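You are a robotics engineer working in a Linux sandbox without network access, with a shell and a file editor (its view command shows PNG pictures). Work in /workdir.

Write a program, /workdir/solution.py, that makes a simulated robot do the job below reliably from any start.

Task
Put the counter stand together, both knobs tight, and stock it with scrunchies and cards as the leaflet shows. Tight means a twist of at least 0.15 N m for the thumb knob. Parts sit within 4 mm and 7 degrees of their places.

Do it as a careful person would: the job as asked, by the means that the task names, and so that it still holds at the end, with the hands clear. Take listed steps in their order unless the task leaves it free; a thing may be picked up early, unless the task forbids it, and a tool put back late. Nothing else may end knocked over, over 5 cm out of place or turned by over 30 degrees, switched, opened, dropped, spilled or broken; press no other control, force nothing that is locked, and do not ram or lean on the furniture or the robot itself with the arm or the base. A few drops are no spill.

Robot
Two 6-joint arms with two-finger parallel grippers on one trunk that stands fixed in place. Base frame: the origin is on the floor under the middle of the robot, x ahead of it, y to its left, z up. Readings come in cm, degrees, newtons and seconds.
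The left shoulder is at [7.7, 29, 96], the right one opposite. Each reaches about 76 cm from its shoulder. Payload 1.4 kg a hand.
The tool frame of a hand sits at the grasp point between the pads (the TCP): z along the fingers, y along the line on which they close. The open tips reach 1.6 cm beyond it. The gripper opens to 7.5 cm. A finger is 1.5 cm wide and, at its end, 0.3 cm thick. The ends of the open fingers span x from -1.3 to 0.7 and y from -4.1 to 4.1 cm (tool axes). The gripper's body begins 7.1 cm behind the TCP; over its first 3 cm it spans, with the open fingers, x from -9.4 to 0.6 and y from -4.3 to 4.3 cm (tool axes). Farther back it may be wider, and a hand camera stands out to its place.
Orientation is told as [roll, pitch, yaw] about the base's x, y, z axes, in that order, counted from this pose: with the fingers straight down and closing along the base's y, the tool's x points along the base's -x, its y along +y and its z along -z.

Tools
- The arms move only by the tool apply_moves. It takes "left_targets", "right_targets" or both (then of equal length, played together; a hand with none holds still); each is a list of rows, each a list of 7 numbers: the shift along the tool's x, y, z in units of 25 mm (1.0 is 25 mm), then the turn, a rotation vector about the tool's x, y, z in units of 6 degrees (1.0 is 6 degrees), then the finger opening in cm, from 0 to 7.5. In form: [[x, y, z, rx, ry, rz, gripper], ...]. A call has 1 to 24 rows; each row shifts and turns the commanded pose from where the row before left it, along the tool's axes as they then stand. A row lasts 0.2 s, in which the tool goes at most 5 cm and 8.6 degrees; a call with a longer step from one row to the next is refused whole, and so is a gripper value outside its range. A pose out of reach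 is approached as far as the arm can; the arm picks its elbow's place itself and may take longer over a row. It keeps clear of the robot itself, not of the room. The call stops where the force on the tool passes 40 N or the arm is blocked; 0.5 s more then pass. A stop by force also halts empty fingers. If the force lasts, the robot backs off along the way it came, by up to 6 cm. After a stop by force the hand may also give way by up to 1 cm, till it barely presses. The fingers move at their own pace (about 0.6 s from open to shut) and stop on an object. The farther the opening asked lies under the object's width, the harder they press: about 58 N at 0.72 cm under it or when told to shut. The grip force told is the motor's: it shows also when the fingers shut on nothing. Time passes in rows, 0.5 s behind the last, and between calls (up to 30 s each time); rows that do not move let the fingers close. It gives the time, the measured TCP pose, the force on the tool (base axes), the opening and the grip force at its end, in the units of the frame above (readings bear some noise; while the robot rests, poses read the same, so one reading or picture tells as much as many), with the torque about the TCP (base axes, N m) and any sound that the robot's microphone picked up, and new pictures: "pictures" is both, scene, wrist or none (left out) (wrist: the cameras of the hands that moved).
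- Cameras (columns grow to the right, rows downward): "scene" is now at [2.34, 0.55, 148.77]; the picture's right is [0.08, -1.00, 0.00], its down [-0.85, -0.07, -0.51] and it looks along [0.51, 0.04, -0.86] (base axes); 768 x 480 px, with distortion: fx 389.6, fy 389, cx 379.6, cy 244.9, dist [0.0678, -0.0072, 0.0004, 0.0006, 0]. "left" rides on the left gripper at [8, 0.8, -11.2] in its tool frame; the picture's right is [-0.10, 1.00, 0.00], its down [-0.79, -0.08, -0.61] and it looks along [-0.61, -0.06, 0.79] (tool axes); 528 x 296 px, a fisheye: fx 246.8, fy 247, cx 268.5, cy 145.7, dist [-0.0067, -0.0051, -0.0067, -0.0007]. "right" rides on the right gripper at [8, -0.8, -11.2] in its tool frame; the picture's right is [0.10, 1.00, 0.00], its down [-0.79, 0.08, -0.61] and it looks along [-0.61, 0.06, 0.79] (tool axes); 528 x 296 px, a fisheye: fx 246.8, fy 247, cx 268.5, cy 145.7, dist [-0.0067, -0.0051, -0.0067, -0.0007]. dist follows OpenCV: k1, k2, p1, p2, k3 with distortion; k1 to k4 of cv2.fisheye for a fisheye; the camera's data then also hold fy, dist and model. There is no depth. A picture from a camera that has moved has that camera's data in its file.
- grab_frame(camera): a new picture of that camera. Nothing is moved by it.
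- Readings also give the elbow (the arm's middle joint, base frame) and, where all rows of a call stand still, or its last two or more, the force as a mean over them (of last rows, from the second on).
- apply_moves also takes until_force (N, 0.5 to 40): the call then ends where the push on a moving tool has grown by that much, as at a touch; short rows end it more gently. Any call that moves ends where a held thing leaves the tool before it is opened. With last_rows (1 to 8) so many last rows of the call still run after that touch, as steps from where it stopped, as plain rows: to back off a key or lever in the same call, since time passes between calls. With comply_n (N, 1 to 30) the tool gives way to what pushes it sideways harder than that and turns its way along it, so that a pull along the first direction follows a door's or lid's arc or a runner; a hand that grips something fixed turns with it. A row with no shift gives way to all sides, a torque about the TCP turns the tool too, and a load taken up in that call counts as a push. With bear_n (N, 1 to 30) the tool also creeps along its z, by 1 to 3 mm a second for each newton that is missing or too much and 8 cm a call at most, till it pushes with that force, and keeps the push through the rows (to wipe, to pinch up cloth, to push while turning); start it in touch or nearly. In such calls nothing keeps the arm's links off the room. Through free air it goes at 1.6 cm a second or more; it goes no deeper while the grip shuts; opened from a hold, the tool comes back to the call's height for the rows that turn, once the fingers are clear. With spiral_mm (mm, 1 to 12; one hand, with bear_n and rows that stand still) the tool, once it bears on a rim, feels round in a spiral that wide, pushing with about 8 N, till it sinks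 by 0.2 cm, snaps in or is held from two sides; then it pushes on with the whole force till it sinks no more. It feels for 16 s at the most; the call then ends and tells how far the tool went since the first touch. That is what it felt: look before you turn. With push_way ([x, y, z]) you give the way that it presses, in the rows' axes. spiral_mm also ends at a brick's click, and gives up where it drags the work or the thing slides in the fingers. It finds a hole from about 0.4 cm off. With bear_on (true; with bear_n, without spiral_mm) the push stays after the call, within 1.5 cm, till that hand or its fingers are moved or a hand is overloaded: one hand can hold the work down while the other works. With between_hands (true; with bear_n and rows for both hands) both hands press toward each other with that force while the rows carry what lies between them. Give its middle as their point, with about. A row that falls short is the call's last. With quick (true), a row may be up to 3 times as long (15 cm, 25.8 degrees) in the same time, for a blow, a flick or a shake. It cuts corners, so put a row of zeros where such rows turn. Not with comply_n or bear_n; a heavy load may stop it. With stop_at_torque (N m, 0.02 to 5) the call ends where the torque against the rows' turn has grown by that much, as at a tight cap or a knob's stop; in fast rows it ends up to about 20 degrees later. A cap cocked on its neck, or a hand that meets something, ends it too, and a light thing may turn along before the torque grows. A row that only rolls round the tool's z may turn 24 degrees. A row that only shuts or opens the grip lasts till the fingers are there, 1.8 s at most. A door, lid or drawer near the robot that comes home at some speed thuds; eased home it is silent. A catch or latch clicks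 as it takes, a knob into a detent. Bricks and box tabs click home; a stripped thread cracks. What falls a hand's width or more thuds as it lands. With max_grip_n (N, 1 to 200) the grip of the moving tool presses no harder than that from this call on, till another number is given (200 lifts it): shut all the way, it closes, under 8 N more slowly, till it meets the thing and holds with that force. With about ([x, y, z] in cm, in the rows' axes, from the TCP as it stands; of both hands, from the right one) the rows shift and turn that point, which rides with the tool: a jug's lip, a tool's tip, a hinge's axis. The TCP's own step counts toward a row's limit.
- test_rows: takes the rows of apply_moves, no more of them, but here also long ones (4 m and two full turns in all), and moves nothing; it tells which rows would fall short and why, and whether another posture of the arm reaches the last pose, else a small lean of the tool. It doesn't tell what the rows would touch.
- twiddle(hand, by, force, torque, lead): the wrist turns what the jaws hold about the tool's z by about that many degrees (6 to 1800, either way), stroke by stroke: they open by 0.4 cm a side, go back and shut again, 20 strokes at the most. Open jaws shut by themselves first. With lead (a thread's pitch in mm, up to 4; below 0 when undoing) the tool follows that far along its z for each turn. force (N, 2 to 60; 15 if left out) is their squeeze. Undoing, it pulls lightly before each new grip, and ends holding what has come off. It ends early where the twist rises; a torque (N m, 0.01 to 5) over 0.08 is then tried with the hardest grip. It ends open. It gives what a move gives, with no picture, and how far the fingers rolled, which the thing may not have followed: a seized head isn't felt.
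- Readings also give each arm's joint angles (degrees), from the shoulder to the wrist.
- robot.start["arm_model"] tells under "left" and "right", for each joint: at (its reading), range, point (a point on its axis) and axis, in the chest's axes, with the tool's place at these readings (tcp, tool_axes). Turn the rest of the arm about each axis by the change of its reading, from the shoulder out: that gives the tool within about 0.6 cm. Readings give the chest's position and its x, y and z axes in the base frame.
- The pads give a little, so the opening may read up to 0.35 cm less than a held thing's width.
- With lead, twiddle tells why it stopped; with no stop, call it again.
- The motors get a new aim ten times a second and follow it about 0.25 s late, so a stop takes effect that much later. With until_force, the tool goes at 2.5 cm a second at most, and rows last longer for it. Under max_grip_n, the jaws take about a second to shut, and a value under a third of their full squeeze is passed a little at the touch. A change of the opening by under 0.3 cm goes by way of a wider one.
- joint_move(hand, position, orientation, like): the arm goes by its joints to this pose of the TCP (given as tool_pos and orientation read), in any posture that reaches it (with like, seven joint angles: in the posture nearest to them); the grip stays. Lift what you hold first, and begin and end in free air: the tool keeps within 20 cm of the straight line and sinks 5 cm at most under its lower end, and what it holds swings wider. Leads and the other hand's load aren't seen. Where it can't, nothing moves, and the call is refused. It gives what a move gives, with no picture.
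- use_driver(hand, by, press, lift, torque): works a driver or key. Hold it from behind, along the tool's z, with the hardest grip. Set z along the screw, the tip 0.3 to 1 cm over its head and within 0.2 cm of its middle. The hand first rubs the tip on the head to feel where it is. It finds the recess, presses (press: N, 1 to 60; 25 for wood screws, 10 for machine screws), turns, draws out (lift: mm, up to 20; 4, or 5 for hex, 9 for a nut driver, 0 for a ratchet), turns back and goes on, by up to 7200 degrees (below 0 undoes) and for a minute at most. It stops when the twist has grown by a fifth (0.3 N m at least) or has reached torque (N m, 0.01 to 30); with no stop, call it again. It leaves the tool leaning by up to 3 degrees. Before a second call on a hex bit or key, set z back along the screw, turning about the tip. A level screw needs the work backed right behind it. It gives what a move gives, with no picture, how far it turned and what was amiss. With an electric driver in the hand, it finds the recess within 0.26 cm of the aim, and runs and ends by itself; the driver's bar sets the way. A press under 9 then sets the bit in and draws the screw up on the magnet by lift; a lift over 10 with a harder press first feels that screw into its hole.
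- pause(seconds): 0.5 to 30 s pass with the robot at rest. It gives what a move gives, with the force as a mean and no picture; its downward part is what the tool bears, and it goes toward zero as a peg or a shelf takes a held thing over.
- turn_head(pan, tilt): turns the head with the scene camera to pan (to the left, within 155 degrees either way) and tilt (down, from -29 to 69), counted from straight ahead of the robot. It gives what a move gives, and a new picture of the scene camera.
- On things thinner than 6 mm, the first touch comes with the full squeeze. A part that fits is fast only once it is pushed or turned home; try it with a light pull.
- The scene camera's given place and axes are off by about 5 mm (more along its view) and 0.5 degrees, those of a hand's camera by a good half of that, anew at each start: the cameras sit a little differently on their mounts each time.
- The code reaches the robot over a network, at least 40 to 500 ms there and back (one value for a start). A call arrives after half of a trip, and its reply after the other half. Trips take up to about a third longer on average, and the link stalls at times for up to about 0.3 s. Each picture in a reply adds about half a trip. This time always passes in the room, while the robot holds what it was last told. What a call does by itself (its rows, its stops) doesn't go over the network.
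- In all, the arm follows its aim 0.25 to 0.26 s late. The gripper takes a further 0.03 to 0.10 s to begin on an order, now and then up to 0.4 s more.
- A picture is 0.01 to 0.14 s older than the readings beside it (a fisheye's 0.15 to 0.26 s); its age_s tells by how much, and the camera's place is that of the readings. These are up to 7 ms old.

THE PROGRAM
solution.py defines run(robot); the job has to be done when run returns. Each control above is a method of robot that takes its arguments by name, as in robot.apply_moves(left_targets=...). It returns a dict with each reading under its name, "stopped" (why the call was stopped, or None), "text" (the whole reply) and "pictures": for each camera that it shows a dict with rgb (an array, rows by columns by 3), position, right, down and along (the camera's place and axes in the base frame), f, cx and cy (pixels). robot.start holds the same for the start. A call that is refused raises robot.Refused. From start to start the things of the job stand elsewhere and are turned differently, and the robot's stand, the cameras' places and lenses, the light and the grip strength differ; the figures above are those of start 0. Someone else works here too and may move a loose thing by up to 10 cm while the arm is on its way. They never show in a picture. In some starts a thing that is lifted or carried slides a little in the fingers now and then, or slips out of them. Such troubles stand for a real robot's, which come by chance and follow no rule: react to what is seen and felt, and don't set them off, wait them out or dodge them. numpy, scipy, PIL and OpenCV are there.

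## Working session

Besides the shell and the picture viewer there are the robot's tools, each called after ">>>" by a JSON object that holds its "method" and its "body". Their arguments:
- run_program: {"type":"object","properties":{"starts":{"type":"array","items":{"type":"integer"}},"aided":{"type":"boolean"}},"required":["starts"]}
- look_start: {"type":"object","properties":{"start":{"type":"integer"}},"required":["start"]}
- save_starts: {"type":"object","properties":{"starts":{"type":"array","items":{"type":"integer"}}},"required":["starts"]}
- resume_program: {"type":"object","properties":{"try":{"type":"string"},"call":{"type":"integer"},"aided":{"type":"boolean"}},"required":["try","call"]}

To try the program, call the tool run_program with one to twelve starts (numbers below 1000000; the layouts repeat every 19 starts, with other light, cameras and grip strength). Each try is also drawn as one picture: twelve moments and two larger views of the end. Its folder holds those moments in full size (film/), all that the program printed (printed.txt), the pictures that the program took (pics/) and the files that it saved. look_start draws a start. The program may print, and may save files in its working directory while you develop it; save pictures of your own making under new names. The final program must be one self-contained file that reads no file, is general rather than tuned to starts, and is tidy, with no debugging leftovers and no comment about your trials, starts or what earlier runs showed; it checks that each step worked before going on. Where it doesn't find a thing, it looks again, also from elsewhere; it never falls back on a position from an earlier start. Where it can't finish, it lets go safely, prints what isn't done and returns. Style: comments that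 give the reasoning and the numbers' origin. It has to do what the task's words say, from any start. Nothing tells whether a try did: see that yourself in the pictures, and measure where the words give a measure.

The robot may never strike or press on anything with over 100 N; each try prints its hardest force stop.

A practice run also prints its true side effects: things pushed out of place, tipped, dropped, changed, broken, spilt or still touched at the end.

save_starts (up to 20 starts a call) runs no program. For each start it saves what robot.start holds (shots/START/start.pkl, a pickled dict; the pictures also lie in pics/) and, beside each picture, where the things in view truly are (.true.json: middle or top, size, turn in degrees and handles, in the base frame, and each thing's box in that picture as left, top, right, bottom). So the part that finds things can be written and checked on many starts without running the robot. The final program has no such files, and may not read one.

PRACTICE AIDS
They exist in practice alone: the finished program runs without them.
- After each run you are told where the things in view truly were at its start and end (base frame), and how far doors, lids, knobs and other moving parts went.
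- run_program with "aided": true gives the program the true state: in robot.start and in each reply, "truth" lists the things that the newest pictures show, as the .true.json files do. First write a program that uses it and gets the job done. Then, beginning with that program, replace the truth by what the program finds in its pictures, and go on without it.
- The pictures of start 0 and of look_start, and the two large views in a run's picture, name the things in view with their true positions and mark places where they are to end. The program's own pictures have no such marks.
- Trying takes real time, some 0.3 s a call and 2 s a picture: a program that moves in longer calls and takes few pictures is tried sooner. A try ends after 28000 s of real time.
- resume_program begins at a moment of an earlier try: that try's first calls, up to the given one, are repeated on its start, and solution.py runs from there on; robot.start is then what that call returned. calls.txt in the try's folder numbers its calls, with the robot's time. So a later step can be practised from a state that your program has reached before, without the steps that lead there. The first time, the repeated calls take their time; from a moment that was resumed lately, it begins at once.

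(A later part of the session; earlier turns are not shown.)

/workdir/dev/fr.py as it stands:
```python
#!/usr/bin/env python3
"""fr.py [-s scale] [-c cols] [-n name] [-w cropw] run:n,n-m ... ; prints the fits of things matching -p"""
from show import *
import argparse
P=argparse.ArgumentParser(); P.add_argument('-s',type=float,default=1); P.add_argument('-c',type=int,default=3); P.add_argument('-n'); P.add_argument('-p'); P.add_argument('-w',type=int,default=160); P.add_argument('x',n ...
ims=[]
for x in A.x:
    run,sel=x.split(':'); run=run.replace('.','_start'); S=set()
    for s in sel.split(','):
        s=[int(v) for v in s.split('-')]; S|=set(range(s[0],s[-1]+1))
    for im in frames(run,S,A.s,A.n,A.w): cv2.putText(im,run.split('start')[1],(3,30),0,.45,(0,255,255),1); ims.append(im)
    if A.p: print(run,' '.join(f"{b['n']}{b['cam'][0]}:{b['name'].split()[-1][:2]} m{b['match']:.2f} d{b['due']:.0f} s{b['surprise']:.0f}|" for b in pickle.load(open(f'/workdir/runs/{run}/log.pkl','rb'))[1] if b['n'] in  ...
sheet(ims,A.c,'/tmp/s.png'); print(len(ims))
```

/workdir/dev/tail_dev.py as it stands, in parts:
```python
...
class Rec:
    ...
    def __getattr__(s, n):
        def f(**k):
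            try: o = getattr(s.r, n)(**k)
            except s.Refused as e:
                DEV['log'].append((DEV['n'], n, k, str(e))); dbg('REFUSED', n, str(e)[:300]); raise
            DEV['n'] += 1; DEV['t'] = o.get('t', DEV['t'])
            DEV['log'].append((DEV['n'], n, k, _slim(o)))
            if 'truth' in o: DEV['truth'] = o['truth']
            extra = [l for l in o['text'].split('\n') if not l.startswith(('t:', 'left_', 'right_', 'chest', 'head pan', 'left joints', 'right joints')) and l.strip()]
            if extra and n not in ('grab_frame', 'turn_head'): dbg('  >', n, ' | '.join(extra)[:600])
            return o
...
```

>>> {"method": "run_program", "body": {"starts": [19,20,21,22,23,24,25,26,27,28,29,30], "aided": true}}

```text
start 19: the program ran to its end; ended at 1200 s after 562 calls; force stops 1, the hardest at 40 N; side effects: none; picture: runs/036_start19/film.png
truly, at the start (base frame, cm): stand plinth middle [60.7, -7.7, 75.3], turned 87.0 degrees; stand upright middle [32.7, 9.7, 74.8], turned 90.0 degrees; scrunchie post middle [51.2, 9.9, 78.4], turned -93.0 degrees; stand upright middle [37.0, 8.2, 74.8], turned 96.0 degrees; scrunchie post middle [46.0, 3.3, 78.4], turned -109.0 degrees; hook rail middle [41.1, -15.8, 75.3], turned 90.0 degrees; header card middle [63.7, -38.5, 77.6], turned -90.0 degrees; hang card middle [55.0, -42.7, 78.8], turned -90.0 degrees; hang card middle [48.4, -34.3, 78.8], turned -90.0 degrees; hang card middle [48.4, -42.7, 78.8], turned -90.0 degrees; hang card middle [55.0, -34.3, 78.8], turned -90.0 degrees; stand scrunchie middle [46.4, 35.9, 74.7], turned -6.0 degrees; stand scrunchie middle [37.8, 26.1, 74.7], turned 178.0 degrees; stand scrunchie middle [69.0, 26.2, 74.7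], turned 18.0 degrees; stand scrunchie middle [38.4, 41.1, 74.7], turned -4.0 degrees; stand scrunchie middle [55.5, 38.7, 74.7], turned 59.0 degrees
truly, at the end (base frame, cm): stand plinth middle [38.4, -0.9, 75.3], turned -86.0 degrees; stand upright middle [38.8, 10.5, 84.9], turned 174.0 degrees; scrunchie post middle [37.9, -18.7, 79.2], turned 94.0 degrees; stand upright middle [41.6, -12.3, 83.4], turned -176.0 degrees; scrunchie post middle [35.3, 16.5, 79.2], turned 146.0 degrees; hook rail middle [36.1, -1.8, 91.1], turned -78.0 degrees; header card middle [63.7, -38.5, 77.6], turned -90.0 degrees; hang card middle [55.0, -42.7, 78.8], turned -90.0 degrees; hang card middle [48.4, -34.3, 78.8], turned -90.0 degrees; hang card middle [48.4, -42.7, 78.8], turned -90.0 degrees; hang card middle [55.0, -34.3, 78.8], turned -90.0 degrees; stand scrunchie middle [35.2, 16.6, 77.3], turned -34.0 degrees; stand scrunchie middle [35.4, 16.6, 78.7], turned 149.0 degrees; stand scrunchie middle [38.1, -18.8, 80.1], turned -20.0 degrees; stand scrunchie middle [38.3, -18.7, 77.3], turned -49.0 degrees; stand scrunchie middle [38.1, -18.7, 78.7], turned 15.0 degrees
Not done: left pink knob, right pink knob, header, orange card, green card, red card, blue card.

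start 20: the program ran to its end; ended at 758 s after 404 calls; force stops 0; side effects: peg rail on the floor; picture: runs/036_start20/film.png
truly, at the start (base frame, cm): stand plinth middle [65.7, 3.4, 75.3], turned -88.0 degrees; stand upright middle [36.8, 13.7, 74.8], turned 108.0 degrees; scrunchie post middle [50.6, 20.1, 78.4], turned -70.0 degrees; stand upright middle [43.8, 18.0, 74.8], turned 90.0 degrees; scrunchie post middle [49.4, 10.3, 78.4], turned -94.0 degrees; hook rail middle [43.7, -4.3, 75.3], turned -2.0 degrees; header card middle [63.8, -36.0, 77.6], turned -118.0 degrees; hang card middle [54.2, -35.7, 78.8], turned -118.0 degrees; hang card middle [52.3, -25.2, 78.8], turned -118.0 degrees; hang card middle [48.4, -32.6, 78.8], turned -118.0 degrees; hang card middle [58.1, -28.2, 78.8], turned -118.0 degrees; stand scrunchie middle [50.3, 26.9, 74.7], turned -162.0 degrees; stand scrunchie middle [78.1, 31.5, 74.7], turned -84.0 degrees; stand scrunchie middle [56.9, 43.5, 74.7], turned -158.0 degrees; stand scrunchie middle [62.9, 57.4, 74.7], turned -128.0 degrees; stand scrunchie middle [36.9, 41.4, 74.7], turned -145.0 degrees
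truly, at the end (base frame, cm): stand plinth middle [39.0, 1.6, 75.3], turned -89.0 degrees; stand upright middle [41.5, 13.2, 83.4], turned 1.0 degrees; scrunchie post middle [36.8, 19.2, 79.2], turned -71.0 degrees; stand upright middle [42.1, -9.8, 83.4], turned 2.0 degrees; scrunchie post middle [37.6, -16.0, 79.2], turned -111.0 degrees; hook rail middle [34.1, -0.3, 1.3], turned -86.0 degrees; header card middle [63.8, -36.0, 77.6], turned -118.0 degrees; hang card middle [54.2, -35.7, 78.8], turned -118.0 degrees; hang card middle [52.3, -25.2, 78.8], turned -118.0 degrees; hang card middle [48.4, -32.6, 78.8], turned -118.0 degrees; hang card middle [58.1, -28.2, 78.8], turned -118.0 degrees; stand scrunchie middle [36.9, 18.9, 77.3], turned 158.0 degrees; stand scrunchie middle [37.1, 19.0, 78.7], turned -101.0 degrees; stand scrunchie middle [37.7, -15.9, 80.1], turned 159.0 degrees; stand scrunchie middle [37.9, -16.2, 77.3], turned 159.0 degrees; stand scrunchie middle [37.9, -16.1, 78.7], turned 173.0 degrees
Not done: rail, left pink knob, right pink knob, header, orange card, green card, red card, blue card.

start 21: the program ran to its end; ended at 1616 s after 926 calls; force stops 0; side effects: none; picture: runs/036_start21/film.png
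truly, at the start (base frame, cm): stand plinth middle [58.5, 2.9, 75.3], turned -91.0 degrees; stand upright middle [34.8, 21.4, 74.8], turned 108.0 degrees; scrunchie post middle [48.4, 18.4, 78.4], turned -80.0 degrees; stand upright middle [42.7, 19.6, 74.8], turned 81.0 degrees; scrunchie post middle [49.3, 8.5, 78.4], turned -81.0 degrees; hook rail middle [43.8, -7.4, 75.3], turned -89.0 degrees; header card middle [56.9, -30.8, 77.6], turned -89.0 degrees; hang card middle [48.4, -35.1, 78.8], turned -89.0 degrees; hang card middle [41.6, -26.9, 78.8], turned -89.0 degrees; hang card middle [41.8, -35.3, 78.8], turned -89.0 degrees; hang card middle [48.2, -26.7, 78.8], turned -89.0 degrees; stand scrunchie middle [56.2, 52.5, 74.7], turned -40.0 degrees; stand scrunchie middle [38.3, 36.2, 74.7], turned -157.0 degrees; stand scrunchie middle [71.6, 34.3, 74.7], turned -112.0 degrees; stand scrunchie middle [46.5, 48.5, 74.7], turned -1.0 degrees; stand scrunchie middle [73.7, 47.8, 74.7], turned -117.0 degrees
truly, at the end (base frame, cm): stand plinth middle [41.8, 2.0, 75.3], turned -90.0 degrees; stand upright middle [44.6, 13.5, 83.4], turned -2.0 degrees; scrunchie post middle [40.0, 19.6, 79.2], turned -90.0 degrees; stand upright middle [44.6, -9.5, 83.4], turned -3.0 degrees; scrunchie post middle [40.1, -15.7, 79.2], turned -100.0 degrees; hook rail middle [41.9, 2.0, 90.9], turned -90.0 degrees; header card middle [44.7, 2.0, 94.2], turned -90.0 degrees; hang card middle [40.7, 9.8, 87.9], turned -89.0 degrees; hang card middle [40.8, 4.6, 87.9], turned -90.0 degrees; hang card middle [40.8, -0.7, 87.9], turned -90.0 degrees; hang card middle [40.8, -5.8, 87.9], turned -90.0 degrees; stand scrunchie middle [40.3, 19.4, 77.3], turned -85.0 degrees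; stand scrunchie middle [39.9, 19.6, 78.7], turned 159.0 degrees; stand scrunchie middle [40.4, -15.7, 80.1], turned -141.0 degrees; stand scrunchie middle [40.4, -15.7, 77.3], turned -62.0 degrees; stand scrunchie middle [40.4, -15.6, 78.7], turned -171.0 degrees
The stand is built and stocked.

start 22: the program ran to its end; ended at 1920 s after 992 calls; force stops 0; side effects: none; picture: runs/036_start22/film.png
truly, at the start (base frame, cm): stand plinth middle [56.0, 2.4, 75.3], turned -95.0 degrees; stand upright middle [32.3, 23.2, 74.8], turned 78.0 degrees; scrunchie post middle [44.7, 18.7, 78.4], turned -111.0 degrees; stand upright middle [39.0, 19.1, 74.8], turned 96.0 degrees; scrunchie post middle [45.0, 10.7, 78.4], turned -70.0 degrees; hook rail middle [38.2, -5.1, 75.3], turned -88.0 degrees; header card middle [58.6, -28.5, 77.6], turned -90.0 degrees; hang card middle [50.0, -32.7, 78.8], turned -90.0 degrees; hang card middle [43.4, -24.3, 78.8], turned -90.0 degrees; hang card middle [43.4, -32.7, 78.8], turned -90.0 degrees; hang card middle [50.0, -24.3, 78.8], turned -90.0 degrees; stand scrunchie middle [44.6, 43.5, 74.7], turned -29.0 degrees; stand scrunchie middle [50.6, 54.4, 74.7], turned 131.0 degrees; stand scrunchie middle [56.1, 37.4, 74.7], turned 177.0 degrees; stand scrunchie middle [29.7, 42.1, 74.7], turned 87.0 degrees; stand scrunchie middle [78.3, 32.1, 74.7], turned -22.0 degrees
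truly, at the end (base frame, cm): stand plinth middle [40.5, 2.8, 75.3], turned -92.0 degrees; stand upright middle [43.6, 14.2, 83.4], turned -4.0 degrees; scrunchie post middle [39.2, 20.4, 79.2], turned -108.0 degrees; stand upright middle [43.0, -8.8, 83.4], turned -4.0 degrees; scrunchie post middle [38.3, -14.9, 79.2], turned -79.0 degrees; hook rail middle [40.6, 2.8, 90.9], turned -92.0 degrees; header card middle [43.5, 2.7, 94.2], turned -92.0 degrees; hang card middle [39.5, 10.6, 87.9], turned -92.0 degrees; hang card middle [39.5, 5.4, 87.9], turned -91.0 degrees; hang card middle [39.4, 0.2, 87.9], turned -91.0 degrees; hang card middle [39.0, -5.0, 87.9], turned -92.0 degrees; stand scrunchie middle [39.3, 20.4, 77.3], turned -91.0 degrees; stand scrunchie middle [39.5, 20.3, 78.7], turned 84.0 degrees; stand scrunchie middle [38.6, -15.1, 80.1], turned 129.0 degrees; stand scrunchie middle [38.2, -15.1, 77.3], turned 6.0 degrees; stand scrunchie middle [38.5, -14.9, 78.7], turned -60.0 degrees
The stand is built and stocked.

start 23: the program ran to its end; ended at 1578 s after 963 calls; force stops 0; side effects: none; picture: runs/036_start23/film.png
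truly, at the start (base frame, cm): stand plinth middle [54.0, 4.5, 75.3], turned -93.0 degrees; stand upright middle [25.3, 19.3, 74.8], turned 73.0 degrees; scrunchie post middle [43.8, 23.9, 78.4], turned -94.0 degrees; stand upright middle [31.9, 22.5, 74.8], turned 92.0 degrees; scrunchie post middle [43.1, 16.4, 78.4], turned -73.0 degrees; hook rail middle [32.2, -5.5, 75.3], turned -124.0 degrees; header card middle [59.5, -29.1, 77.6], turned -75.0 degrees; hang card middle [52.2, -35.4, 78.8], turned -75.0 degrees; hang card middle [43.7, -28.9, 78.8], turned -75.0 degrees; hang card middle [45.9, -37.1, 78.8], turned -75.0 degrees; hang card middle [50.1, -27.3, 78.8], turned -75.0 degrees; stand scrunchie middle [63.7, 54.0, 74.7], turned -54.0 degrees; stand scrunchie middle [53.0, 43.1, 74.7], turned 10.0 degrees; stand scrunchie middle [43.6, 35.6, 74.7], turned -14.0 degrees; stand scrunchie middle [27.4, 49.1, 74.7], turned -57.0 degrees; stand scrunchie middle [55.0, 33.5, 74.7], turned -137.0 degrees
truly, at the end (base frame, cm): stand plinth middle [41.3, 1.6, 75.3], turned -91.0 degrees; stand upright middle [43.8, -10.0, 83.4], turned -4.0 degrees; scrunchie post middle [39.9, 19.2, 79.2], turned -93.0 degrees; stand upright middle [44.3, 13.0, 83.4], turned -4.0 degrees; scrunchie post middle [39.1, -16.0, 79.2], turned -104.0 degrees; hook rail middle [41.4, 1.6, 90.9], turned -91.0 degrees; header card middle [44.1, 1.5, 94.2], turned -91.0 degrees; hang card middle [40.2, 9.4, 87.9], turned -92.0 degrees; hang card middle [40.4, 4.2, 87.9], turned -91.0 degrees; hang card middle [40.0, -1.0, 87.9], turned -92.0 degrees; hang card middle [40.0, -6.0, 87.9], turned -91.0 degrees; stand scrunchie middle [40.0, 19.1, 77.3], turned -97.0 degrees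; stand scrunchie middle [40.2, 19.0, 78.7], turned -35.0 degrees; stand scrunchie middle [39.2, -16.1, 80.1], turned -74.0 degrees; stand scrunchie middle [39.2, -16.1, 77.3], turned -162.0 degrees; stand scrunchie middle [39.2, -16.1, 78.7], turned -168.0 degrees
The stand is built and stocked.

start 24: the program ran to its end; ended at 1605 s after 930 calls; force stops 0; side effects: none; picture: runs/036_start24/film.png
truly, at the start (base frame, cm): stand plinth middle [54.2, 4.9, 75.3], turned -96.0 degrees; stand upright middle [23.2, 12.3, 74.8], turned 87.0 degrees; scrunchie post middle [36.8, 21.1, 78.4], turned -127.0 degrees; stand upright middle [31.8, 16.1, 74.8], turned 88.0 degrees; scrunchie post middle [39.7, 12.5, 78.4], turned -90.0 degrees; hook rail middle [36.4, -8.3, 75.3], turned -78.0 degrees; header card middle [61.6, -34.2, 77.6], turned -99.0 degrees; hang card middle [52.4, -37.0, 78.8], turned -99.0 degrees; hang card middle [47.3, -27.6, 78.8], turned -99.0 degrees; hang card middle [45.9, -35.9, 78.8], turned -99.0 degrees; hang card middle [53.8, -28.7, 78.8], turned -99.0 degrees; stand scrunchie middle [62.7, 32.2, 74.7], turned -117.0 degrees; stand scrunchie middle [32.1, 33.9, 74.7], turned -12.0 degrees; stand scrunchie middle [52.0, 35.0, 74.7], turned 167.0 degrees; stand scrunchie middle [39.7, 52.5, 74.7], turned -103.0 degrees; stand scrunchie middle [57.8, 53.4, 74.7], turned -43.0 degrees
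truly, at the end (base frame, cm): stand plinth middle [40.4, 1.3, 75.3], turned -94.0 degrees; stand upright middle [44.0, 12.6, 83.4], turned -6.0 degrees; scrunchie post middle [39.9, 18.9, 79.2], turned -121.0 degrees; stand upright middle [42.4, -10.4, 83.4], turned -7.0 degrees; scrunchie post middle [37.4, -16.2, 79.2], turned -104.0 degrees; hook rail middle [40.5, 1.3, 90.9], turned -94.0 degrees; header card middle [43.2, 1.2, 94.2], turned -94.0 degrees; hang card middle [40.0, 9.2, 87.9], turned -93.0 degrees; hang card middle [39.4, 4.0, 87.9], turned -93.0 degrees; hang card middle [39.3, -1.2, 87.9], turned -93.0 degrees; hang card middle [38.8, -6.4, 87.9], turned -94.0 degrees; stand scrunchie middle [40.2, 18.9, 77.3], turned -132.0 degrees; stand scrunchie middle [40.0, 18.9, 78.7], turned -74.0 degrees; stand scrunchie middle [37.6, -16.5, 80.1], turned 118.0 degrees; stand scrunchie middle [37.7, -16.4, 77.3], turned -166.0 degrees; stand scrunchie middle [37.6, -16.2, 78.7], turned -106.0 degrees
The stand is built and stocked.

start 25: the program ran to its end; ended at 4295 s after 2552 calls; force stops 0; side effects: none; picture: runs/036_start25/film.png
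truly, at the start (base frame, cm): stand plinth middle [53.3, 9.9, 75.3], turned -89.0 degrees; stand upright middle [31.1, 28.4, 74.8], turned 75.0 degrees; scrunchie post middle [43.4, 25.2, 78.4], turned -92.0 degrees; stand upright middle [38.4, 29.0, 74.8], turned 97.0 degrees; scrunchie post middle [39.5, 15.4, 78.4], turned -98.0 degrees; hook rail middle [39.3, -1.0, 75.3], turned -85.0 degrees; header card middle [61.0, -26.9, 77.6], turned -83.0 degrees; hang card middle [52.9, -32.1, 78.8], turned -83.0 degrees; hang card middle [45.4, -24.5, 78.8], turned -83.0 degrees; hang card middle [46.3, -32.8, 78.8], turned -83.0 degrees; hang card middle [51.9, -23.7, 78.8], turned -83.0 degrees; stand scrunchie middle [54.4, 40.1, 74.7], turned -156.0 degrees; stand scrunchie middle [30.2, 42.7, 74.7], turned 144.0 degrees; stand scrunchie middle [49.5, 53.8, 74.7], turned 90.0 degrees; stand scrunchie middle [30.4, 52.6, 74.7], turned -149.0 degrees; stand scrunchie middle [65.2, 47.5, 74.7], turned -175.0 degrees
truly, at the end (base frame, cm): stand plinth middle [45.2, 0.0, 75.3], turned -109.0 degrees; stand upright middle [44.2, -11.7, 83.4], turned -19.0 degrees; scrunchie post middle [37.9, -16.1, 79.2], turned -158.0 degrees; stand upright middle [51.5, 10.0, 83.4], turned -19.0 degrees; scrunchie post middle [34.7, 15.7, 74.8], turned -94.0 degrees; hook rail middle [39.5, 37.6, 75.3], turned 30.0 degrees; header card middle [61.4, -27.1, 77.6], turned -82.0 degrees; hang card middle [53.5, -32.5, 78.8], turned -82.0 degrees; hang card middle [45.7, -25.2, 78.8], turned -82.0 degrees; hang card middle [46.9, -33.5, 78.8], turned -82.0 degrees; hang card middle [52.3, -24.2, 78.8], turned -82.0 degrees; stand scrunchie middle [54.4, 40.1, 74.7], turned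 -156.0 degrees; stand scrunchie middle [30.2, 42.7, 74.7], turned 144.0 degrees; stand scrunchie middle [49.5, 53.8, 74.7], turned 90.0 degrees; stand scrunchie middle [30.4, 52.6, 74.7], turned -149.0 degrees; stand scrunchie middle [65.2, 47.5, 74.7], turned -175.0 degrees
Not done: left purple scrunchie, right teal scrunchie, left pink scrunchie, right yellow scrunchie, left white scrunchie, right white scrunchie, rail, left pink knob, right pink knob, header, orange card, green card, red card, blue card.

start 26: the program ran to its end; ended at 1663 s after 1035 calls; force stops 0; side effects: none; picture: runs/036_start26/film.png
truly, at the start (base frame, cm): stand plinth middle [64.0, -0.6, 75.3], turned -83.0 degrees; stand upright middle [37.7, 11.5, 74.8], turned 95.0 degrees; scrunchie post middle [53.1, 4.8, 78.4], turned -126.0 degrees; stand upright middle [42.5, 13.7, 74.8], turned 93.0 degrees; scrunchie post middle [48.5, 10.4, 78.4], turned -111.0 degrees; hook rail middle [45.1, -10.1, 75.3], turned -91.0 degrees; header card middle [65.6, -33.4, 77.6], turned -91.0 degrees; hang card middle [56.9, -37.4, 78.8], turned -91.0 degrees; hang card middle [50.4, -28.9, 78.8], turned -91.0 degrees; hang card middle [50.3, -37.3, 78.8], turned -91.0 degrees; hang card middle [57.0, -29.0, 78.8], turned -91.0 degrees; stand scrunchie middle [45.7, 37.8, 74.7], turned -81.0 degrees; stand scrunchie middle [40.3, 28.7, 74.7], turned 80.0 degrees; stand scrunchie middle [67.6, 37.2, 74.7], turned 36.0 degrees; stand scrunchie middle [39.1, 46.9, 74.7], turned 151.0 degrees; stand scrunchie middle [54.0, 47.2, 74.7], turned 134.0 degrees
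truly, at the end (base frame, cm): stand plinth middle [40.7, 3.1, 75.3], turned -92.0 degrees; stand upright middle [43.9, 14.4, 83.4], turned -5.0 degrees; scrunchie post middle [38.2, -14.5, 79.2], turned -129.0 degrees; stand upright middle [43.1, -8.5, 83.4], turned -5.0 degrees; scrunchie post middle [39.6, 20.7, 79.2], turned -118.0 degrees; hook rail middle [40.8, 3.1, 91.0], turned -92.0 degrees; header card middle [43.7, 3.0, 94.2], turned -92.0 degrees; hang card middle [57.5, -37.4, 78.8], turned -92.0 degrees; hang card middle [39.7, 5.7, 88.0], turned -92.0 degrees; hang card middle [33.3, 0.4, 76.1], turned -92.0 degrees; hang card middle [57.8, -29.3, 78.8], turned -92.0 degrees; stand scrunchie middle [39.4, 20.8, 77.3], turned -145.0 degrees; stand scrunchie middle [39.8, 20.4, 78.7], turned 44.0 degrees; stand scrunchie middle [38.2, -14.6, 80.1], turned 3.0 degrees; stand scrunchie middle [38.2, -14.6, 77.3], turned 85.0 degrees; stand scrunchie middle [38.6, -14.6, 78.7], turned 78.0 degrees
Not done: green card, red card, blue card.

start 27: the program ran to its end; ended at 1504 s after 890 calls; force stops 0; side effects: none; picture: runs/036_start27/film.png
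truly, at the start (base frame, cm): stand plinth middle [51.8, -1.0, 75.3], turned -84.0 degrees; stand upright middle [23.3, 12.6, 74.8], turned 91.0 degrees; scrunchie post middle [39.6, 16.7, 78.4], turned -109.0 degrees; stand upright middle [32.9, 13.8, 74.8], turned 96.0 degrees; scrunchie post middle [41.6, 10.0, 78.4], turned -92.0 degrees; hook rail middle [33.3, -10.0, 75.3], turned -90.0 degrees; header card middle [49.6, -36.9, 77.6], turned -103.0 degrees; hang card middle [40.3, -39.1, 78.8], turned -103.0 degrees; hang card middle [35.7, -29.4, 78.8], turned -103.0 degrees; hang card middle [33.8, -37.6, 78.8], turned -103.0 degrees; hang card middle [42.1, -30.9, 78.8], turned -103.0 degrees; stand scrunchie middle [50.5, 44.7, 74.7], turned -4.0 degrees; stand scrunchie middle [29.6, 28.0, 74.7], turned 32.0 degrees; stand scrunchie middle [62.7, 29.0, 74.7], turned 112.0 degrees; stand scrunchie middle [36.1, 47.6, 74.7], turned 64.0 degrees; stand scrunchie middle [67.5, 39.9, 74.7], turned -25.0 degrees
truly, at the end (base frame, cm): stand plinth middle [39.5, 2.0, 75.3], turned -87.0 degrees; stand upright middle [41.8, 13.6, 83.4], turned 1.0 degrees; scrunchie post middle [36.9, 19.5, 79.2], turned -103.0 degrees; stand upright middle [42.8, -9.3, 83.4], turned -90.0 degrees; scrunchie post middle [38.6, -15.7, 79.2], turned -118.0 degrees; hook rail middle [39.6, 2.0, 90.9], turned -87.0 degrees; header card middle [42.4, 2.2, 94.2], turned -87.0 degrees; hang card middle [38.0, 9.7, 87.9], turned -88.0 degrees; hang card middle [38.3, 4.6, 87.9], turned -87.0 degrees; hang card middle [38.6, -0.6, 87.9], turned -87.0 degrees; hang card middle [38.7, -5.8, 87.9], turned -87.0 degrees; stand scrunchie middle [37.0, 19.4, 77.3], turned -46.0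 degrees; stand scrunchie middle [37.0, 19.4, 78.7], turned 20.0 degrees; stand scrunchie middle [38.8, -15.8, 80.1], turned 82.0 degrees; stand scrunchie middle [38.9, -15.9, 77.3], turned 6.0 degrees; stand scrunchie middle [38.8, -15.9, 78.7], turned -67.0 degrees
The stand is built and stocked.

start 28: the program ran to its end; ended at 381 s after 206 calls; force stops 0; side effects: none; picture: runs/036_start28/film.png
truly, at the start (base frame, cm): stand plinth middle [63.6, 3.1, 75.3], turned -86.0 degrees; stand upright middle [35.7, 24.4, 74.8], turned 93.0 degrees; scrunchie post middle [60.1, 28.0, 78.4], turned -127.0 degrees; stand upright middle [40.4, 21.6, 74.8], turned 97.0 degrees; scrunchie post middle [49.5, 18.3, 78.4], turned -97.0 degrees; hook rail middle [45.5, -5.1, 75.3], turned -69.0 degrees; header card middle [63.6, -28.5, 77.6], turned -90.0 degrees; hang card middle [55.0, -32.7, 78.8], turned -90.0 degrees; hang card middle [48.4, -24.3, 78.8], turned -90.0 degrees; hang card middle [48.4, -32.7, 78.8], turned -90.0 degrees; hang card middle [55.0, -24.3, 78.8], turned -90.0 degrees; stand scrunchie middle [71.4, 43.7, 74.7], turned -120.0 degrees; stand scrunchie middle [40.5, 38.4, 74.7], turned -174.0 degrees; stand scrunchie middle [65.1, 33.7, 74.7], turned -88.0 degrees; stand scrunchie middle [45.7, 52.0, 74.7], turned -106.0 degrees; stand scrunchie middle [61.6, 49.2, 74.7], turned -63.0 degrees
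truly, at the end (base frame, cm): stand plinth middle [62.1, 3.3, 75.3], turned -84.0 degrees; stand upright middle [63.8, 15.0, 83.4], turned 6.0 degrees; scrunchie post middle [62.1, -14.4, 79.2], turned -163.0 degrees; stand upright middle [66.1, -7.8, 83.4], turned 5.0 degrees; scrunchie post middle [58.6, 20.6, 79.2], turned -94.0 degrees; hook rail middle [45.9, -46.6, 75.3], turned 151.0 degrees; header card middle [63.6, -28.5, 77.6], turned -90.0 degrees; hang card middle [55.0, -32.7, 78.8], turned -90.0 degrees; hang card middle [48.4, -24.3, 78.8], turned -90.0 degrees; hang card middle [48.4, -32.7, 78.8], turned -90.0 degrees; hang card middle [55.0, -24.3, 78.8], turned -90.0 degrees; stand scrunchie middle [71.4, 43.7, 74.7], turned -120.0 degrees; stand scrunchie middle [40.5, 38.4, 74.7], turned -174.0 degrees; stand scrunchie middle [65.1, 33.7, 74.7], turned -88.0 degrees; stand scrunchie middle [45.7, 52.0, 74.7], turned -106.0 degrees; stand scrunchie middle [61.6, 49.2, 74.7], turned -63.0 degrees
Not done: left purple scrunchie, right teal scrunchie, left pink scrunchie, right yellow scrunchie, left white scrunchie, right white scrunchie, rail, left pink knob, right pink knob, header, orange card, green card, red card, blue card.

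start 29: the program ran to its end; ended at 1604 s after 869 calls; force stops 0; side effects: none; picture: runs/036_start29/film.png
truly, at the start (base frame, cm): stand plinth middle [56.3, 2.6, 75.3], turned 85.0 degrees; stand upright middle [31.3, 11.4, 74.8], turned 80.0 degrees; scrunchie post middle [44.1, 21.9, 78.4], turned -100.0 degrees; stand upright middle [39.5, 19.4, 74.8], turned 93.0 degrees; scrunchie post middle [44.1, 14.1, 78.4], turned -119.0 degrees; hook rail middle [41.5, -4.9, 75.3], turned -88.0 degrees; header card middle [53.3, -30.7, 77.6], turned -96.0 degrees; hang card middle [44.3, -34.0, 78.8], turned -96.0 degrees; hang card middle [38.5, -25.0, 78.8], turned -96.0 degrees; hang card middle [37.7, -33.3, 78.8], turned -96.0 degrees; hang card middle [45.1, -25.7, 78.8], turned -96.0 degrees; stand scrunchie middle [67.5, 51.6, 74.7], turned -139.0 degrees; stand scrunchie middle [38.9, 36.6, 74.7], turned 44.0 degrees; stand scrunchie middle [31.2, 51.7, 74.7], turned -85.0 degrees; stand scrunchie middle [54.3, 53.3, 74.7], turned -89.0 degrees; stand scrunchie middle [69.6, 34.1, 74.7], turned -76.0 degrees
truly, at the end (base frame, cm): stand plinth middle [41.6, 3.1, 75.3], turned -88.0 degrees; stand upright middle [43.9, 14.6, 83.4], turned -179.0 degrees; scrunchie post middle [40.6, -14.6, 79.2], turned 92.0 degrees; stand upright middle [44.9, -8.3, 83.4], turned 180.0 degrees; scrunchie post middle [39.1, 20.6, 79.2], turned 34.0 degrees; hook rail middle [41.8, 3.1, 90.9], turned -88.0 degrees; header card middle [54.0, 3.7, 74.1], turned -87.0 degrees; hang card middle [44.3, -34.0, 78.8], turned -96.0 degrees; hang card middle [38.6, -25.0, 78.8], turned -96.0 degrees; hang card middle [37.7, -33.4, 78.8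], turned -96.0 degrees; hang card middle [45.1, -25.7, 78.8], turned -96.0 degrees; stand scrunchie middle [39.5, 20.6, 77.3], turned -167.0 degrees; stand scrunchie middle [39.1, 20.6, 78.7], turned -14.0 degrees; stand scrunchie middle [39.3, 20.5, 80.1], turned -174.0 degrees; stand scrunchie middle [40.9, -14.7, 77.3], turned -147.0 degrees; stand scrunchie middle [40.9, -14.7, 78.7], turned -104.0 degrees
Not done: header, orange card, green card, red card, blue card.

start 30: the program ran to its end; ended at 1827 s after 938 calls; force stops 0; side effects: none; picture: runs/036_start30/film.png
truly, at the start (base frame, cm): stand plinth middle [58.8, -0.4, 75.3], turned -92.0 degrees; stand upright middle [31.7, 17.4, 74.8], turned 87.0 degrees; scrunchie post middle [45.8, 17.8, 78.4], turned -91.0 degrees; stand upright middle [38.5, 16.1, 74.8], turned 106.0 degrees; scrunchie post middle [47.7, 3.8, 78.4], turned -94.0 degrees; hook rail middle [40.6, -9.7, 75.3], turned -90.0 degrees; header card middle [57.8, -32.9, 77.6], turned -87.0 degrees; hang card middle [49.4, -37.6, 78.8], turned -87.0 degrees; hang card middle [42.3, -29.6, 78.8], turned -87.0 degrees; hang card middle [42.8, -38.0, 78.8], turned -87.0 degrees; hang card middle [48.9, -29.2, 78.8], turned -87.0 degrees; stand scrunchie middle [39.9, 30.2, 74.7], turned 70.0 degrees; stand scrunchie middle [64.8, 26.3, 74.7], turned 3.0 degrees; stand scrunchie middle [71.3, 41.8, 74.7], turned 74.0 degrees; stand scrunchie middle [36.8, 45.5, 74.7], turned -39.0 degrees; stand scrunchie middle [54.4, 48.5, 74.7], turned -121.0 degrees
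truly, at the end (base frame, cm): stand plinth middle [40.9, 2.8, 75.3], turned -89.0 degrees; stand upright middle [43.6, 14.4, 83.4], turned -1.0 degrees; scrunchie post middle [39.0, 20.3, 79.2], turned -89.0 degrees; stand upright middle [43.8, -8.6, 83.4], turned -2.0 degrees; scrunchie post middle [39.3, -14.7, 79.2], turned -114.0 degrees; hook rail middle [41.0, 2.9, 90.9], turned -89.0 degrees; header card middle [43.7, 3.0, 94.2], turned -89.0 degrees; hang card middle [39.8, 10.7, 87.9], turned -89.0 degrees; hang card middle [39.7, 5.5, 87.9], turned -89.0 degrees; hang card middle [39.9, 0.3, 87.9], turned -89.0 degrees; hang card middle [40.1, -4.9, 87.9], turned -89.0 degrees; stand scrunchie middle [38.9, 20.2, 77.3], turned 25.0 degrees; stand scrunchie middle [39.2, 20.3, 78.7], turned -14.0 degrees; stand scrunchie middle [39.6, -15.0, 80.1], turned 32.0 degrees; stand scrunchie middle [39.5, -14.8, 77.3], turned -101.0 degrees; stand scrunchie middle [39.6, -14.8, 78.7], turned -167.0 degrees
The stand is built and stocked.
```

```bash
cd /workdir/runs; for d in 036_*; do echo "== $d"; grep -E "TROUBLE|Error|fallen|left the tool" $d/debug.txt | cut -c1-150 | head -12; done
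```

```text
== 036_start19
[170 347s] TROUBLE the pink knob is not where it was
[255 534s] TROUBLE give rows for one hand, or as many for the one as for the other
[518 1099s] TROUBLE the left arm does not reach
[529 1123s] TROUBLE the pink knob is not on its stud
[537 1136s] fallen pink knob [48.31 11.43 75.27] [ 0.01 -0.01  1.  ] []
[540 1146s] TROUBLE the pink knob is not where it was
[546 1159s] fallen pink knob [48.29 11.41 75.27] [ 0.01 -0.02  1.  ] []
[549 1168s] TROUBLE the pink knob is not where it was
[556 1182s] fallen pink knob [48.31 11.41 75.26] [ 0.01 -0.01  1.  ] []
[559 1192s] TROUBLE the pink knob is not where it was
== 036_start20
[321 552s] TROUBLE no way to move the white rail
[342 605s] TROUBLE no way to move the white rail
[362 653s] TROUBLE no way to move the white rail
[382 700s] TROUBLE no way to move the white rail
[402 748s] TROUBLE no way to move the white rail
== 036_start21
== 036_start22
== 036_start23
[115 191s] TROUBLE the white upright is not where it was
== 036_start24
== 036_start25
[55 107s] TROUBLE the wood post is not where it was
[63 126s] fallen wood post [50.38 27.58 79.28] [-0.02  0.05  1.  ] [([50.8, 27.4, 79.2], [74.8, 83.6], -107.0), ([39.5, 15.4, 78.4], [74.0, 82.8], -98
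[617 1091s] TROUBLE the plinth does not come near
[1088 1876s] TROUBLE the plinth does not come near
[1578 2687s] TROUBLE the plinth does not come near
[2058 3468s] TROUBLE the plinth does not come near
[2548 4281s] TROUBLE the plinth does not come near
== 036_start26
[201 353s] TROUBLE give rows for one hand, or as many for the one as for the other
[835 1342s] TROUBLE the pink header is not where it was
[952 1518s] TROUBLE the green card is not on its hook
[972 1554s] TROUBLE no part found for the green card
[992 1589s] TROUBLE no part found for the green card
[1012 1624s] TROUBLE no part found for the green card
[1032 1658s] TROUBLE no part found for the green card
== 036_start27
== 036_start28
[176 302s] TROUBLE the pink knob is not where it was
[184 323s] TROUBLE the pink knob is not where it was
[190 339s] TROUBLE the pink knob is not where it was
[197 357s] TROUBLE the pink knob is not where it was
[203 373s] TROUBLE the pink knob is not where it was
== 036_start29
[856 1570s] TROUBLE the pink header has not stayed in its slot
[865 1593s] fallen pink header [53.12  2.63 74.09] [-1.    0.01 -0.01] [([54.0, 3.7, 74.1], [74.0, 74.2], -87.0)]
[865 1593s] TROUBLE no way to move the pink header
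[867 1599s] TROUBLE no way to move the pink header
[868 1599s] TROUBLE no way to move the pink header
[869 1599s] TROUBLE no way to move the pink header
== 036_start30
[278 564s] TROUBLE the white scrunchie is not where it was
```

```bash
cd /workdir/runs && awk -F'[][ ]' '$2>=405 && $2<=532' 036_start19/debug.txt | grep -v -E "rehearsed" | cut -c1-190 | tail -60
```

```text
[480 1003s]   > joint_move stops so far: 1, the hardest at 40 N
[481 1006s]   > apply_moves stops so far: 1, the hardest at 40 N
[482 1008s]   > apply_moves stops so far: 1, the hardest at 40 N
[483 1010s]   > apply_moves stops so far: 1, the hardest at 40 N
[484 1013s]   > apply_moves stops so far: 1, the hardest at 40 N
[485 1015s]   > apply_moves stops so far: 1, the hardest at 40 N
[486 1018s]   > apply_moves stops so far: 1, the hardest at 40 N
[487 1020s]   > apply_moves stops so far: 1, the hardest at 40 N
[488 1022s]   > apply_moves stops so far: 1, the hardest at 40 N
[489 1026s]   > apply_moves stops so far: 1, the hardest at 40 N
[489 1026s]   pecked 0 [-0.14 -0.11 -0.24]
[490 1031s]   > apply_moves stops so far: 1, the hardest at 40 N
[491 1031s] knob [0.02 0.17 0.63] []
[492 1038s]   > apply_moves stops so far: 1, the hardest at 40 N
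[493 1039s]   > apply_moves stops so far: 1, the hardest at 40 N
[494 1040s]   > apply_moves stops so far: 1, the hardest at 40 N
[495 1040s] knob [-0.26 -0.08  0.76] []
[496 1042s]   > joint_move stops so far: 1, the hardest at 40 N
[497 1045s]   > apply_moves stops so far: 1, the hardest at 40 N
[498 1047s]   > apply_moves stops so far: 1, the hardest at 40 N
[499 1049s]   > apply_moves stops so far: 1, the hardest at 40 N
[500 1052s]   > apply_moves stops so far: 1, the hardest at 40 N
[501 1054s]   > apply_moves stops so far: 1, the hardest at 40 N
[502 1056s]   > apply_moves stops so far: 1, the hardest at 40 N
[503 1059s]   > apply_moves stops so far: 1, the hardest at 40 N
[504 1062s]   > apply_moves stops so far: 1, the hardest at 40 N
[504 1062s]   pecked 0 [0.09 0.2  1.49]
[505 1065s]   > apply_moves stops so far: 1, the hardest at 40 N
[505 1065s]   circled 0.07 [0.46 0.05 2.31] 2.15
[506 1069s]   > apply_moves stops so far: 1, the hardest at 40 N
[506 1069s]   circled 0.14 [0.51 0.04 2.32] 2.15
[507 1072s]   > apply_moves stops so far: 1, the hardest at 40 N
[507 1072s]   circled 0.21 [ 0.48 -0.04  2.32] 2.15
[508 1075s]   > apply_moves stops so far: 1, the hardest at 40 N
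[508 1075s]   circled 0.28 [ 0.57 -0.02  2.31] 2.15
[509 1078s]   > apply_moves stops so far: 1, the hardest at 40 N
[509 1078s]   circled 0.35 [ 0.61 -0.04  2.31] 2.15
[510 1082s]   > apply_moves stops so far: 1, the hardest at 40 N
[510 1082s]   circled 0.42 [ 0.69 -0.08  2.33] 2.15
[511 1088s]   > apply_moves stops so far: 1, the hardest at 40 N
[512 1088s] knob [-0.14 -0.16  1.86] []
[513 1090s]   > apply_moves stops so far: 1, the hardest at 40 N
[514 1091s]   > apply_moves stops so far: 1, the hardest at 40 N
[515 1092s]   > joint_move stops so far: 1, the hardest at 40 N
[516 1098s]   > apply_moves stops so far: 1, the hardest at 40 N
[517 1099s]   > apply_moves stops so far: 1, the hardest at 40 N
[518 1099s] TROUBLE the left arm does not reach
[519 1102s]   > apply_moves stops so far: 1, the hardest at 40 N
[520 1106s]   > apply_moves stops so far: 1, the hardest at 40 N
[521 1106s] CHECKPOINT left pink knob
[522 1112s]   > apply_moves stops so far: 1, the hardest at 40 N
[524 1114s]   > apply_moves stops so far: 1, the hardest at 40 N
[525 1116s]   > apply_moves stops so far: 1, the hardest at 40 N
[526 1119s]   > apply_moves stops so far: 1, the hardest at 40 N
[528 1122s]   > apply_moves stops so far: 1, the hardest at 40 N
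[529 1123s]   > apply_moves stops so far: 1, the hardest at 40 N
[529 1123s] TROUBLE the pink knob is not on its stud
[530 1124s]   > apply_moves stops so far: 1, the hardest at 40 N
[531 1126s]   > apply_moves stops so far: 1, the hardest at 40 N
[532 1130s]   > apply_moves stops so far: 1, the hardest at 40 N
```

```bash
cd /workdir/dev && cat > D <<'E'
#!/bin/sh
# D 036.19 from to [width]
awk -F'[][ ]' -v a=$2 -v b=$3 '$2>=a && $2<=b' /workdir/runs/$(echo $1|sed 's/\./_start/')/debug.txt | grep -v -E "rehearsed|> [a-z_]* stops so far" | sed -E 's/ +/ /g; s/ [0-9]+s\]/]/' | cut -c1-${4:-150}
E
chmod +x D; sed -i "s/'left joints', 'right joints'))/'left joints', 'right joints', 'stops so far'))/" tail_dev.py; ./D 036.19 400 496 220
```

```text
[407] ring [-0.05 -0.03 4.61 -0.03 0.22 0.16] 5.83
[408] down [-0.04 0.09 0.31 -0.05 -0.03 0.24] 5.83
[411] left [ 0.1 0. 0.08 -0.21 0.04 -0. ]
[411] CHECKPOINT rail
[428] rail [-0.01 -0.27 2.74 -0.23 1.26 -0.11] [([38.6, -1.2, 93.7], [92.2, 95.1], -86.0)]
[434] pecked 0 [-0.13 0.06 -0.92 -0.06 0.06 -0.9 ]
[436] rail [-0.07 -0.06 1.49 -0.12 0.32 0.14] [([38.5, -1.1, 92.4], [90.9, 93.8], -86.0)]
[441] rail [-0.13 -0.11 0.07 0.04 0.4 0.13] [([38.4, -1.1, 90.9], [89.5, 92.4], -86.0)]
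[445] rail [-0.1 -0.05 0.01 -0.13 1.45 0.09] [([38.4, -1.0, 90.9], [89.6, 92.3], -86.0)]
[445] CHECKPOINT left pink knob
[456] stroke left 24 0.0
[457] knob [ 0.01 -0.26 2.48] []
[460] knob [-0.18 -0.29 1.28] []
[467] pecked 0 [-0.03 0.04 -0.04]
[468] circled 0.07 [-0. 0.04 0.84] 0.62
[469] circled 0.14 [ 0.07 -0. 0.86] 0.62
[470] circled 0.21 [ 0.03 -0.05 0.85] 0.62
[471] circled 0.28 [ 0.12 -0.07 0.84] 0.62
[472] circled 0.35 [ 0.13 -0.08 0.84] 0.62
[473] circled 0.42 [ 0.15 -0.06 0.84] 0.62
[475] knob [0.08 0.24 0.73] []
[479] knob [-0.3 -0.08 0.84] []
[489] pecked 0 [-0.14 -0.11 -0.24]
[491] knob [0.02 0.17 0.63] []
[495] knob [-0.26 -0.08 0.76] []
```

```bash
cd /workdir/dev && grep -m2 -B3 -E "stopped" ../runs/036_start19/debug.txt | cut -c1-330; ./fr.py -s 1.0 -c 3 036.19:460,475,479,491,495,512 -p knob,rail,upright
```

```text
[255 534s] REFUSED apply_moves give rows for one hand, or as many for the one as for the other
[255 534s] TROUBLE give rows for one hand, or as many for the one as for the other
[257 537s]   > apply_moves left hand out of reach, approached as far as the arm can: row 2 (row 2: the arm would meet the robot's body; short by 1.0 cm and 2.0 degrees)
[259 540s]   > apply_moves stops so far: 1, the hardest at 40 N | stopped in row 4 (right hand): the force on the tool passed its limit at 40 N (the readings are from after the stop); the commanded pose is now the measured one
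036_start19 460l:ra m0.81 d179 s1| 460l:up m0.94 d24 s0| 460l:kn m0.94 d32 s3| 475l:ra m0.84 d43 s1| 475l:up m0.96 d41 s0| 475l:up m0.88 d9 s0| 475l:kn m1.00 d34 s1| 479l:ra m0.79 d184 s6| 479l:up m1.00 d27 s0| 479l:kn m0.85 d34 s0| 491l:ra m0.89 d41 s1| 491l:up m0.97 d41 s1| 491l:up m0.90 d11 s0| 491l:kn m1.00 d34 s0| 495l:ra m0.74 d179 s1| 495l:up m0.92 d30 s0| 495l:kn m0.80 d32 s0| 512l:ra m0.43 d47 s4| 512l:ra m0.55 d51 s3| 512l:up m0.09 d31 s0| 512l:up m0.21 d41 s6| 512l:up m0.74 d14 s0| 512l:kn m0.77 d34 s0|
6
```

View /tmp/s.png

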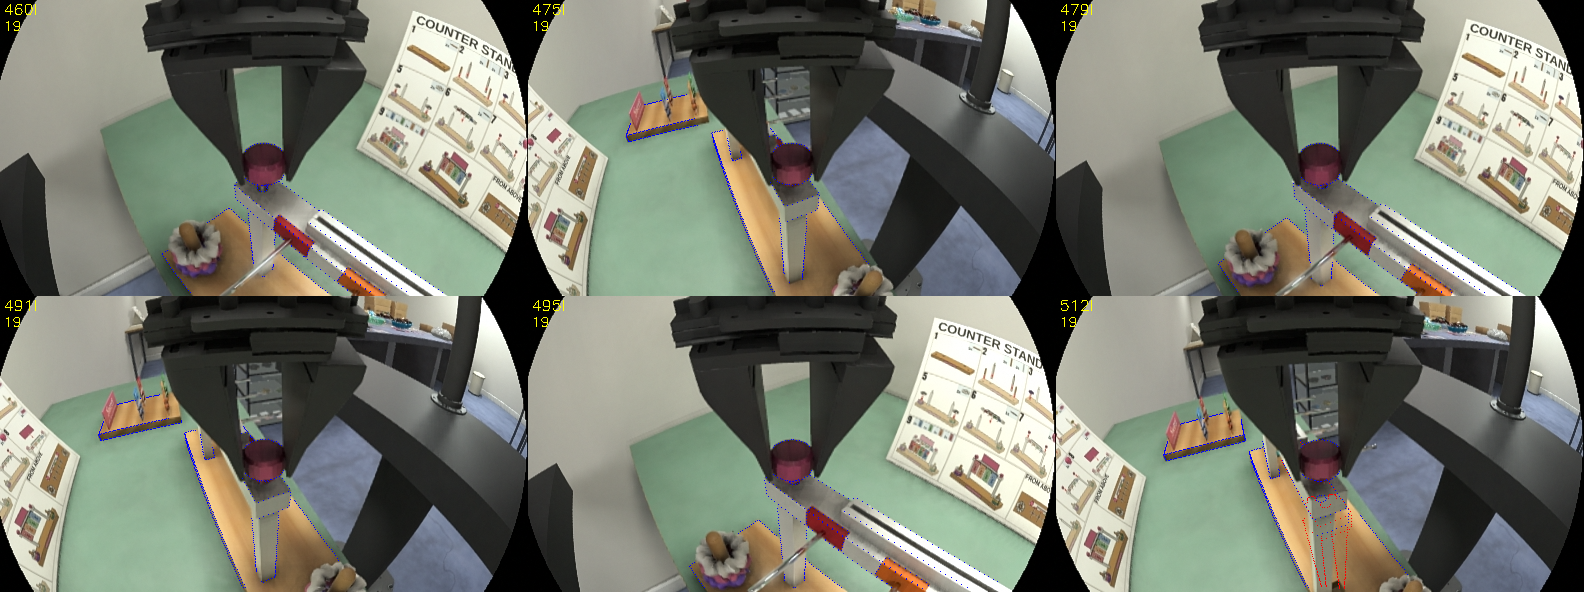

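```bash
cd /workdir/dev && cat > a_.py <<'E'
import re,glob,sys
for d in sorted(glob.glob('/workdir/runs/'+sys.argv[1])):
    out=[];on=False
    for l in open(d+'/debug.txt'):
        l=re.sub(' +',' ',l.strip()); t=l.split('] ',1)[-1]
        if 'stroke ' in t: on=True; out.append('\n'+d[-2:]+' '+l.split(' ')[0]+t[6:8]); c=0
        elif 'felt' in t or 'TROUBLE' in t: on=False
        elif on and t.startswith('knob'): out.append(t[5:].split(']')[0]+']')
        elif on and 'pecked' in t: out.append('P%.2f'%(.8+float(t.split(']')[0].split()[-1])))
        elif on and 'circled' in t: out.append('c'+t.split(']')[0].split()[-1][1:])
    print(' '.join(out)[:520],end='')
E
cp a_.py knobs.py; python3 knobs.py '036*'
```

```text
19 [456 l [ 0.01 -0.26 2.48] [-0.18 -0.29 1.28] P0.76 c.84 c.86 c.85 c.84 c.84 c.84 [0.08 0.24 0.73] [-0.3 -0.08 0.84] P0.56 [0.02 0.17 0.63] [-0.26 -0.08 0.76] P2.29 c.31 c.32 c.32 c.31 c.31 c.33 [-0.14 -0.16 1.86]
21 [369 l [ 0.21 -0.11 2.33] [ 0.2 -0.21 1.39] P0.84 c.78 c.78 c.79 c.8 c.79 c.79 [0.13 0.13 0.56] 
21 [563 r [-0.39 0.15 2.16] [-0.2 -0.22 1.3 ] P0.84 c.79 c.78 c.78 c.79 c.8 c.78 [0.09 0.03 0.47]
22 [373 l [-0.01 -0.19 2.24] [-0.21 0.11 1.48] P0.81 c.82 c.8 c.59 [0.11 0.13 0.58] 
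22 [575 r [-0.16 -0.03 2.34] [-0.14 -0.12 1.3 ] P0.55 [-0.12 0.02 0.56]
23 [377 l [-0.23 0.21 2.29] [-0.11 0.08 1.26] P0.73 c.65 c.71 c.7 c.7 c.69 c.69 [0.03 0.12 0.61] 
23 [583 r [ 0.06 -0.04 2.53] [ 0.13 -0. 1.48] P0.76 c.74 c.74 c.72 c.73 c.74 c.75 [-0.1 0.01 0.55]
24 [352 l [-0.13 -0.06 2.6 ] [0.11 0.33 1.5 ] P0.59 c.57 [0.1 0.12 0.51] 
24 [541 r [ 0.01 -0.05 1.96] [-0.37 -0.12 1.57] P0.83 c.85 c.86 c.86 c.85 c.88 c.89 [-0.33 -0.32 0.74] [0.91 0.24 0.66] P0.60 c.56 [-0.16 0.03 0.59]
26 [403 l [0.23 0.17 2.38] [0.12 0.31 1.45] P0.59 c.62 c.59 c.61 c.61 c.62 c.64 [0.06 0.15 0.62] [-0.03 0.17 1.37] P0.78 c.81 c.78 c.78 c.8 c.79 c.77 [-0.04 0. 0.63] 
26 [641 r [-0.29 -0.36 2.16] [-0.05 -0.06 1.44] P0.52 [ 0.03 -0.03 0.49]
27 [348 l [ 0.17 -0.02 2.53] [0.11 0.06 1.36] P0.77 c.8 c.61 [0.08 0.04 0.49] 
27 [547 r [ 0.03 -0.19 2.29] [ 0.11 -0.09 1.5 ] P0.52 [ 0.05 -0.08 0.53]
29 [390 l [-0.19 -0.06 2.21] [0.14 0. 1.3 ] P0.81 c.62 [0.02 0.16 0.61] 
29 [582 r [-0.12 -0.07 2.1 ] [-0.05 -0.26 1.12] P0.62 c.57 [ 0.07 -0.02 0.52]
30 [376 l [ 0.19 -0.21 2.68] [0.15 0.1 1.46] P0.60 c.64 c.64 c.64 c.61 c.62 c.61 [0.1 0.04 0.57] 
30 [569 r [-0.02 0.13 2.13] [-0.07 0.11 1.29] P0.65 c.57 [-0.02 -0.13 0.48]
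```

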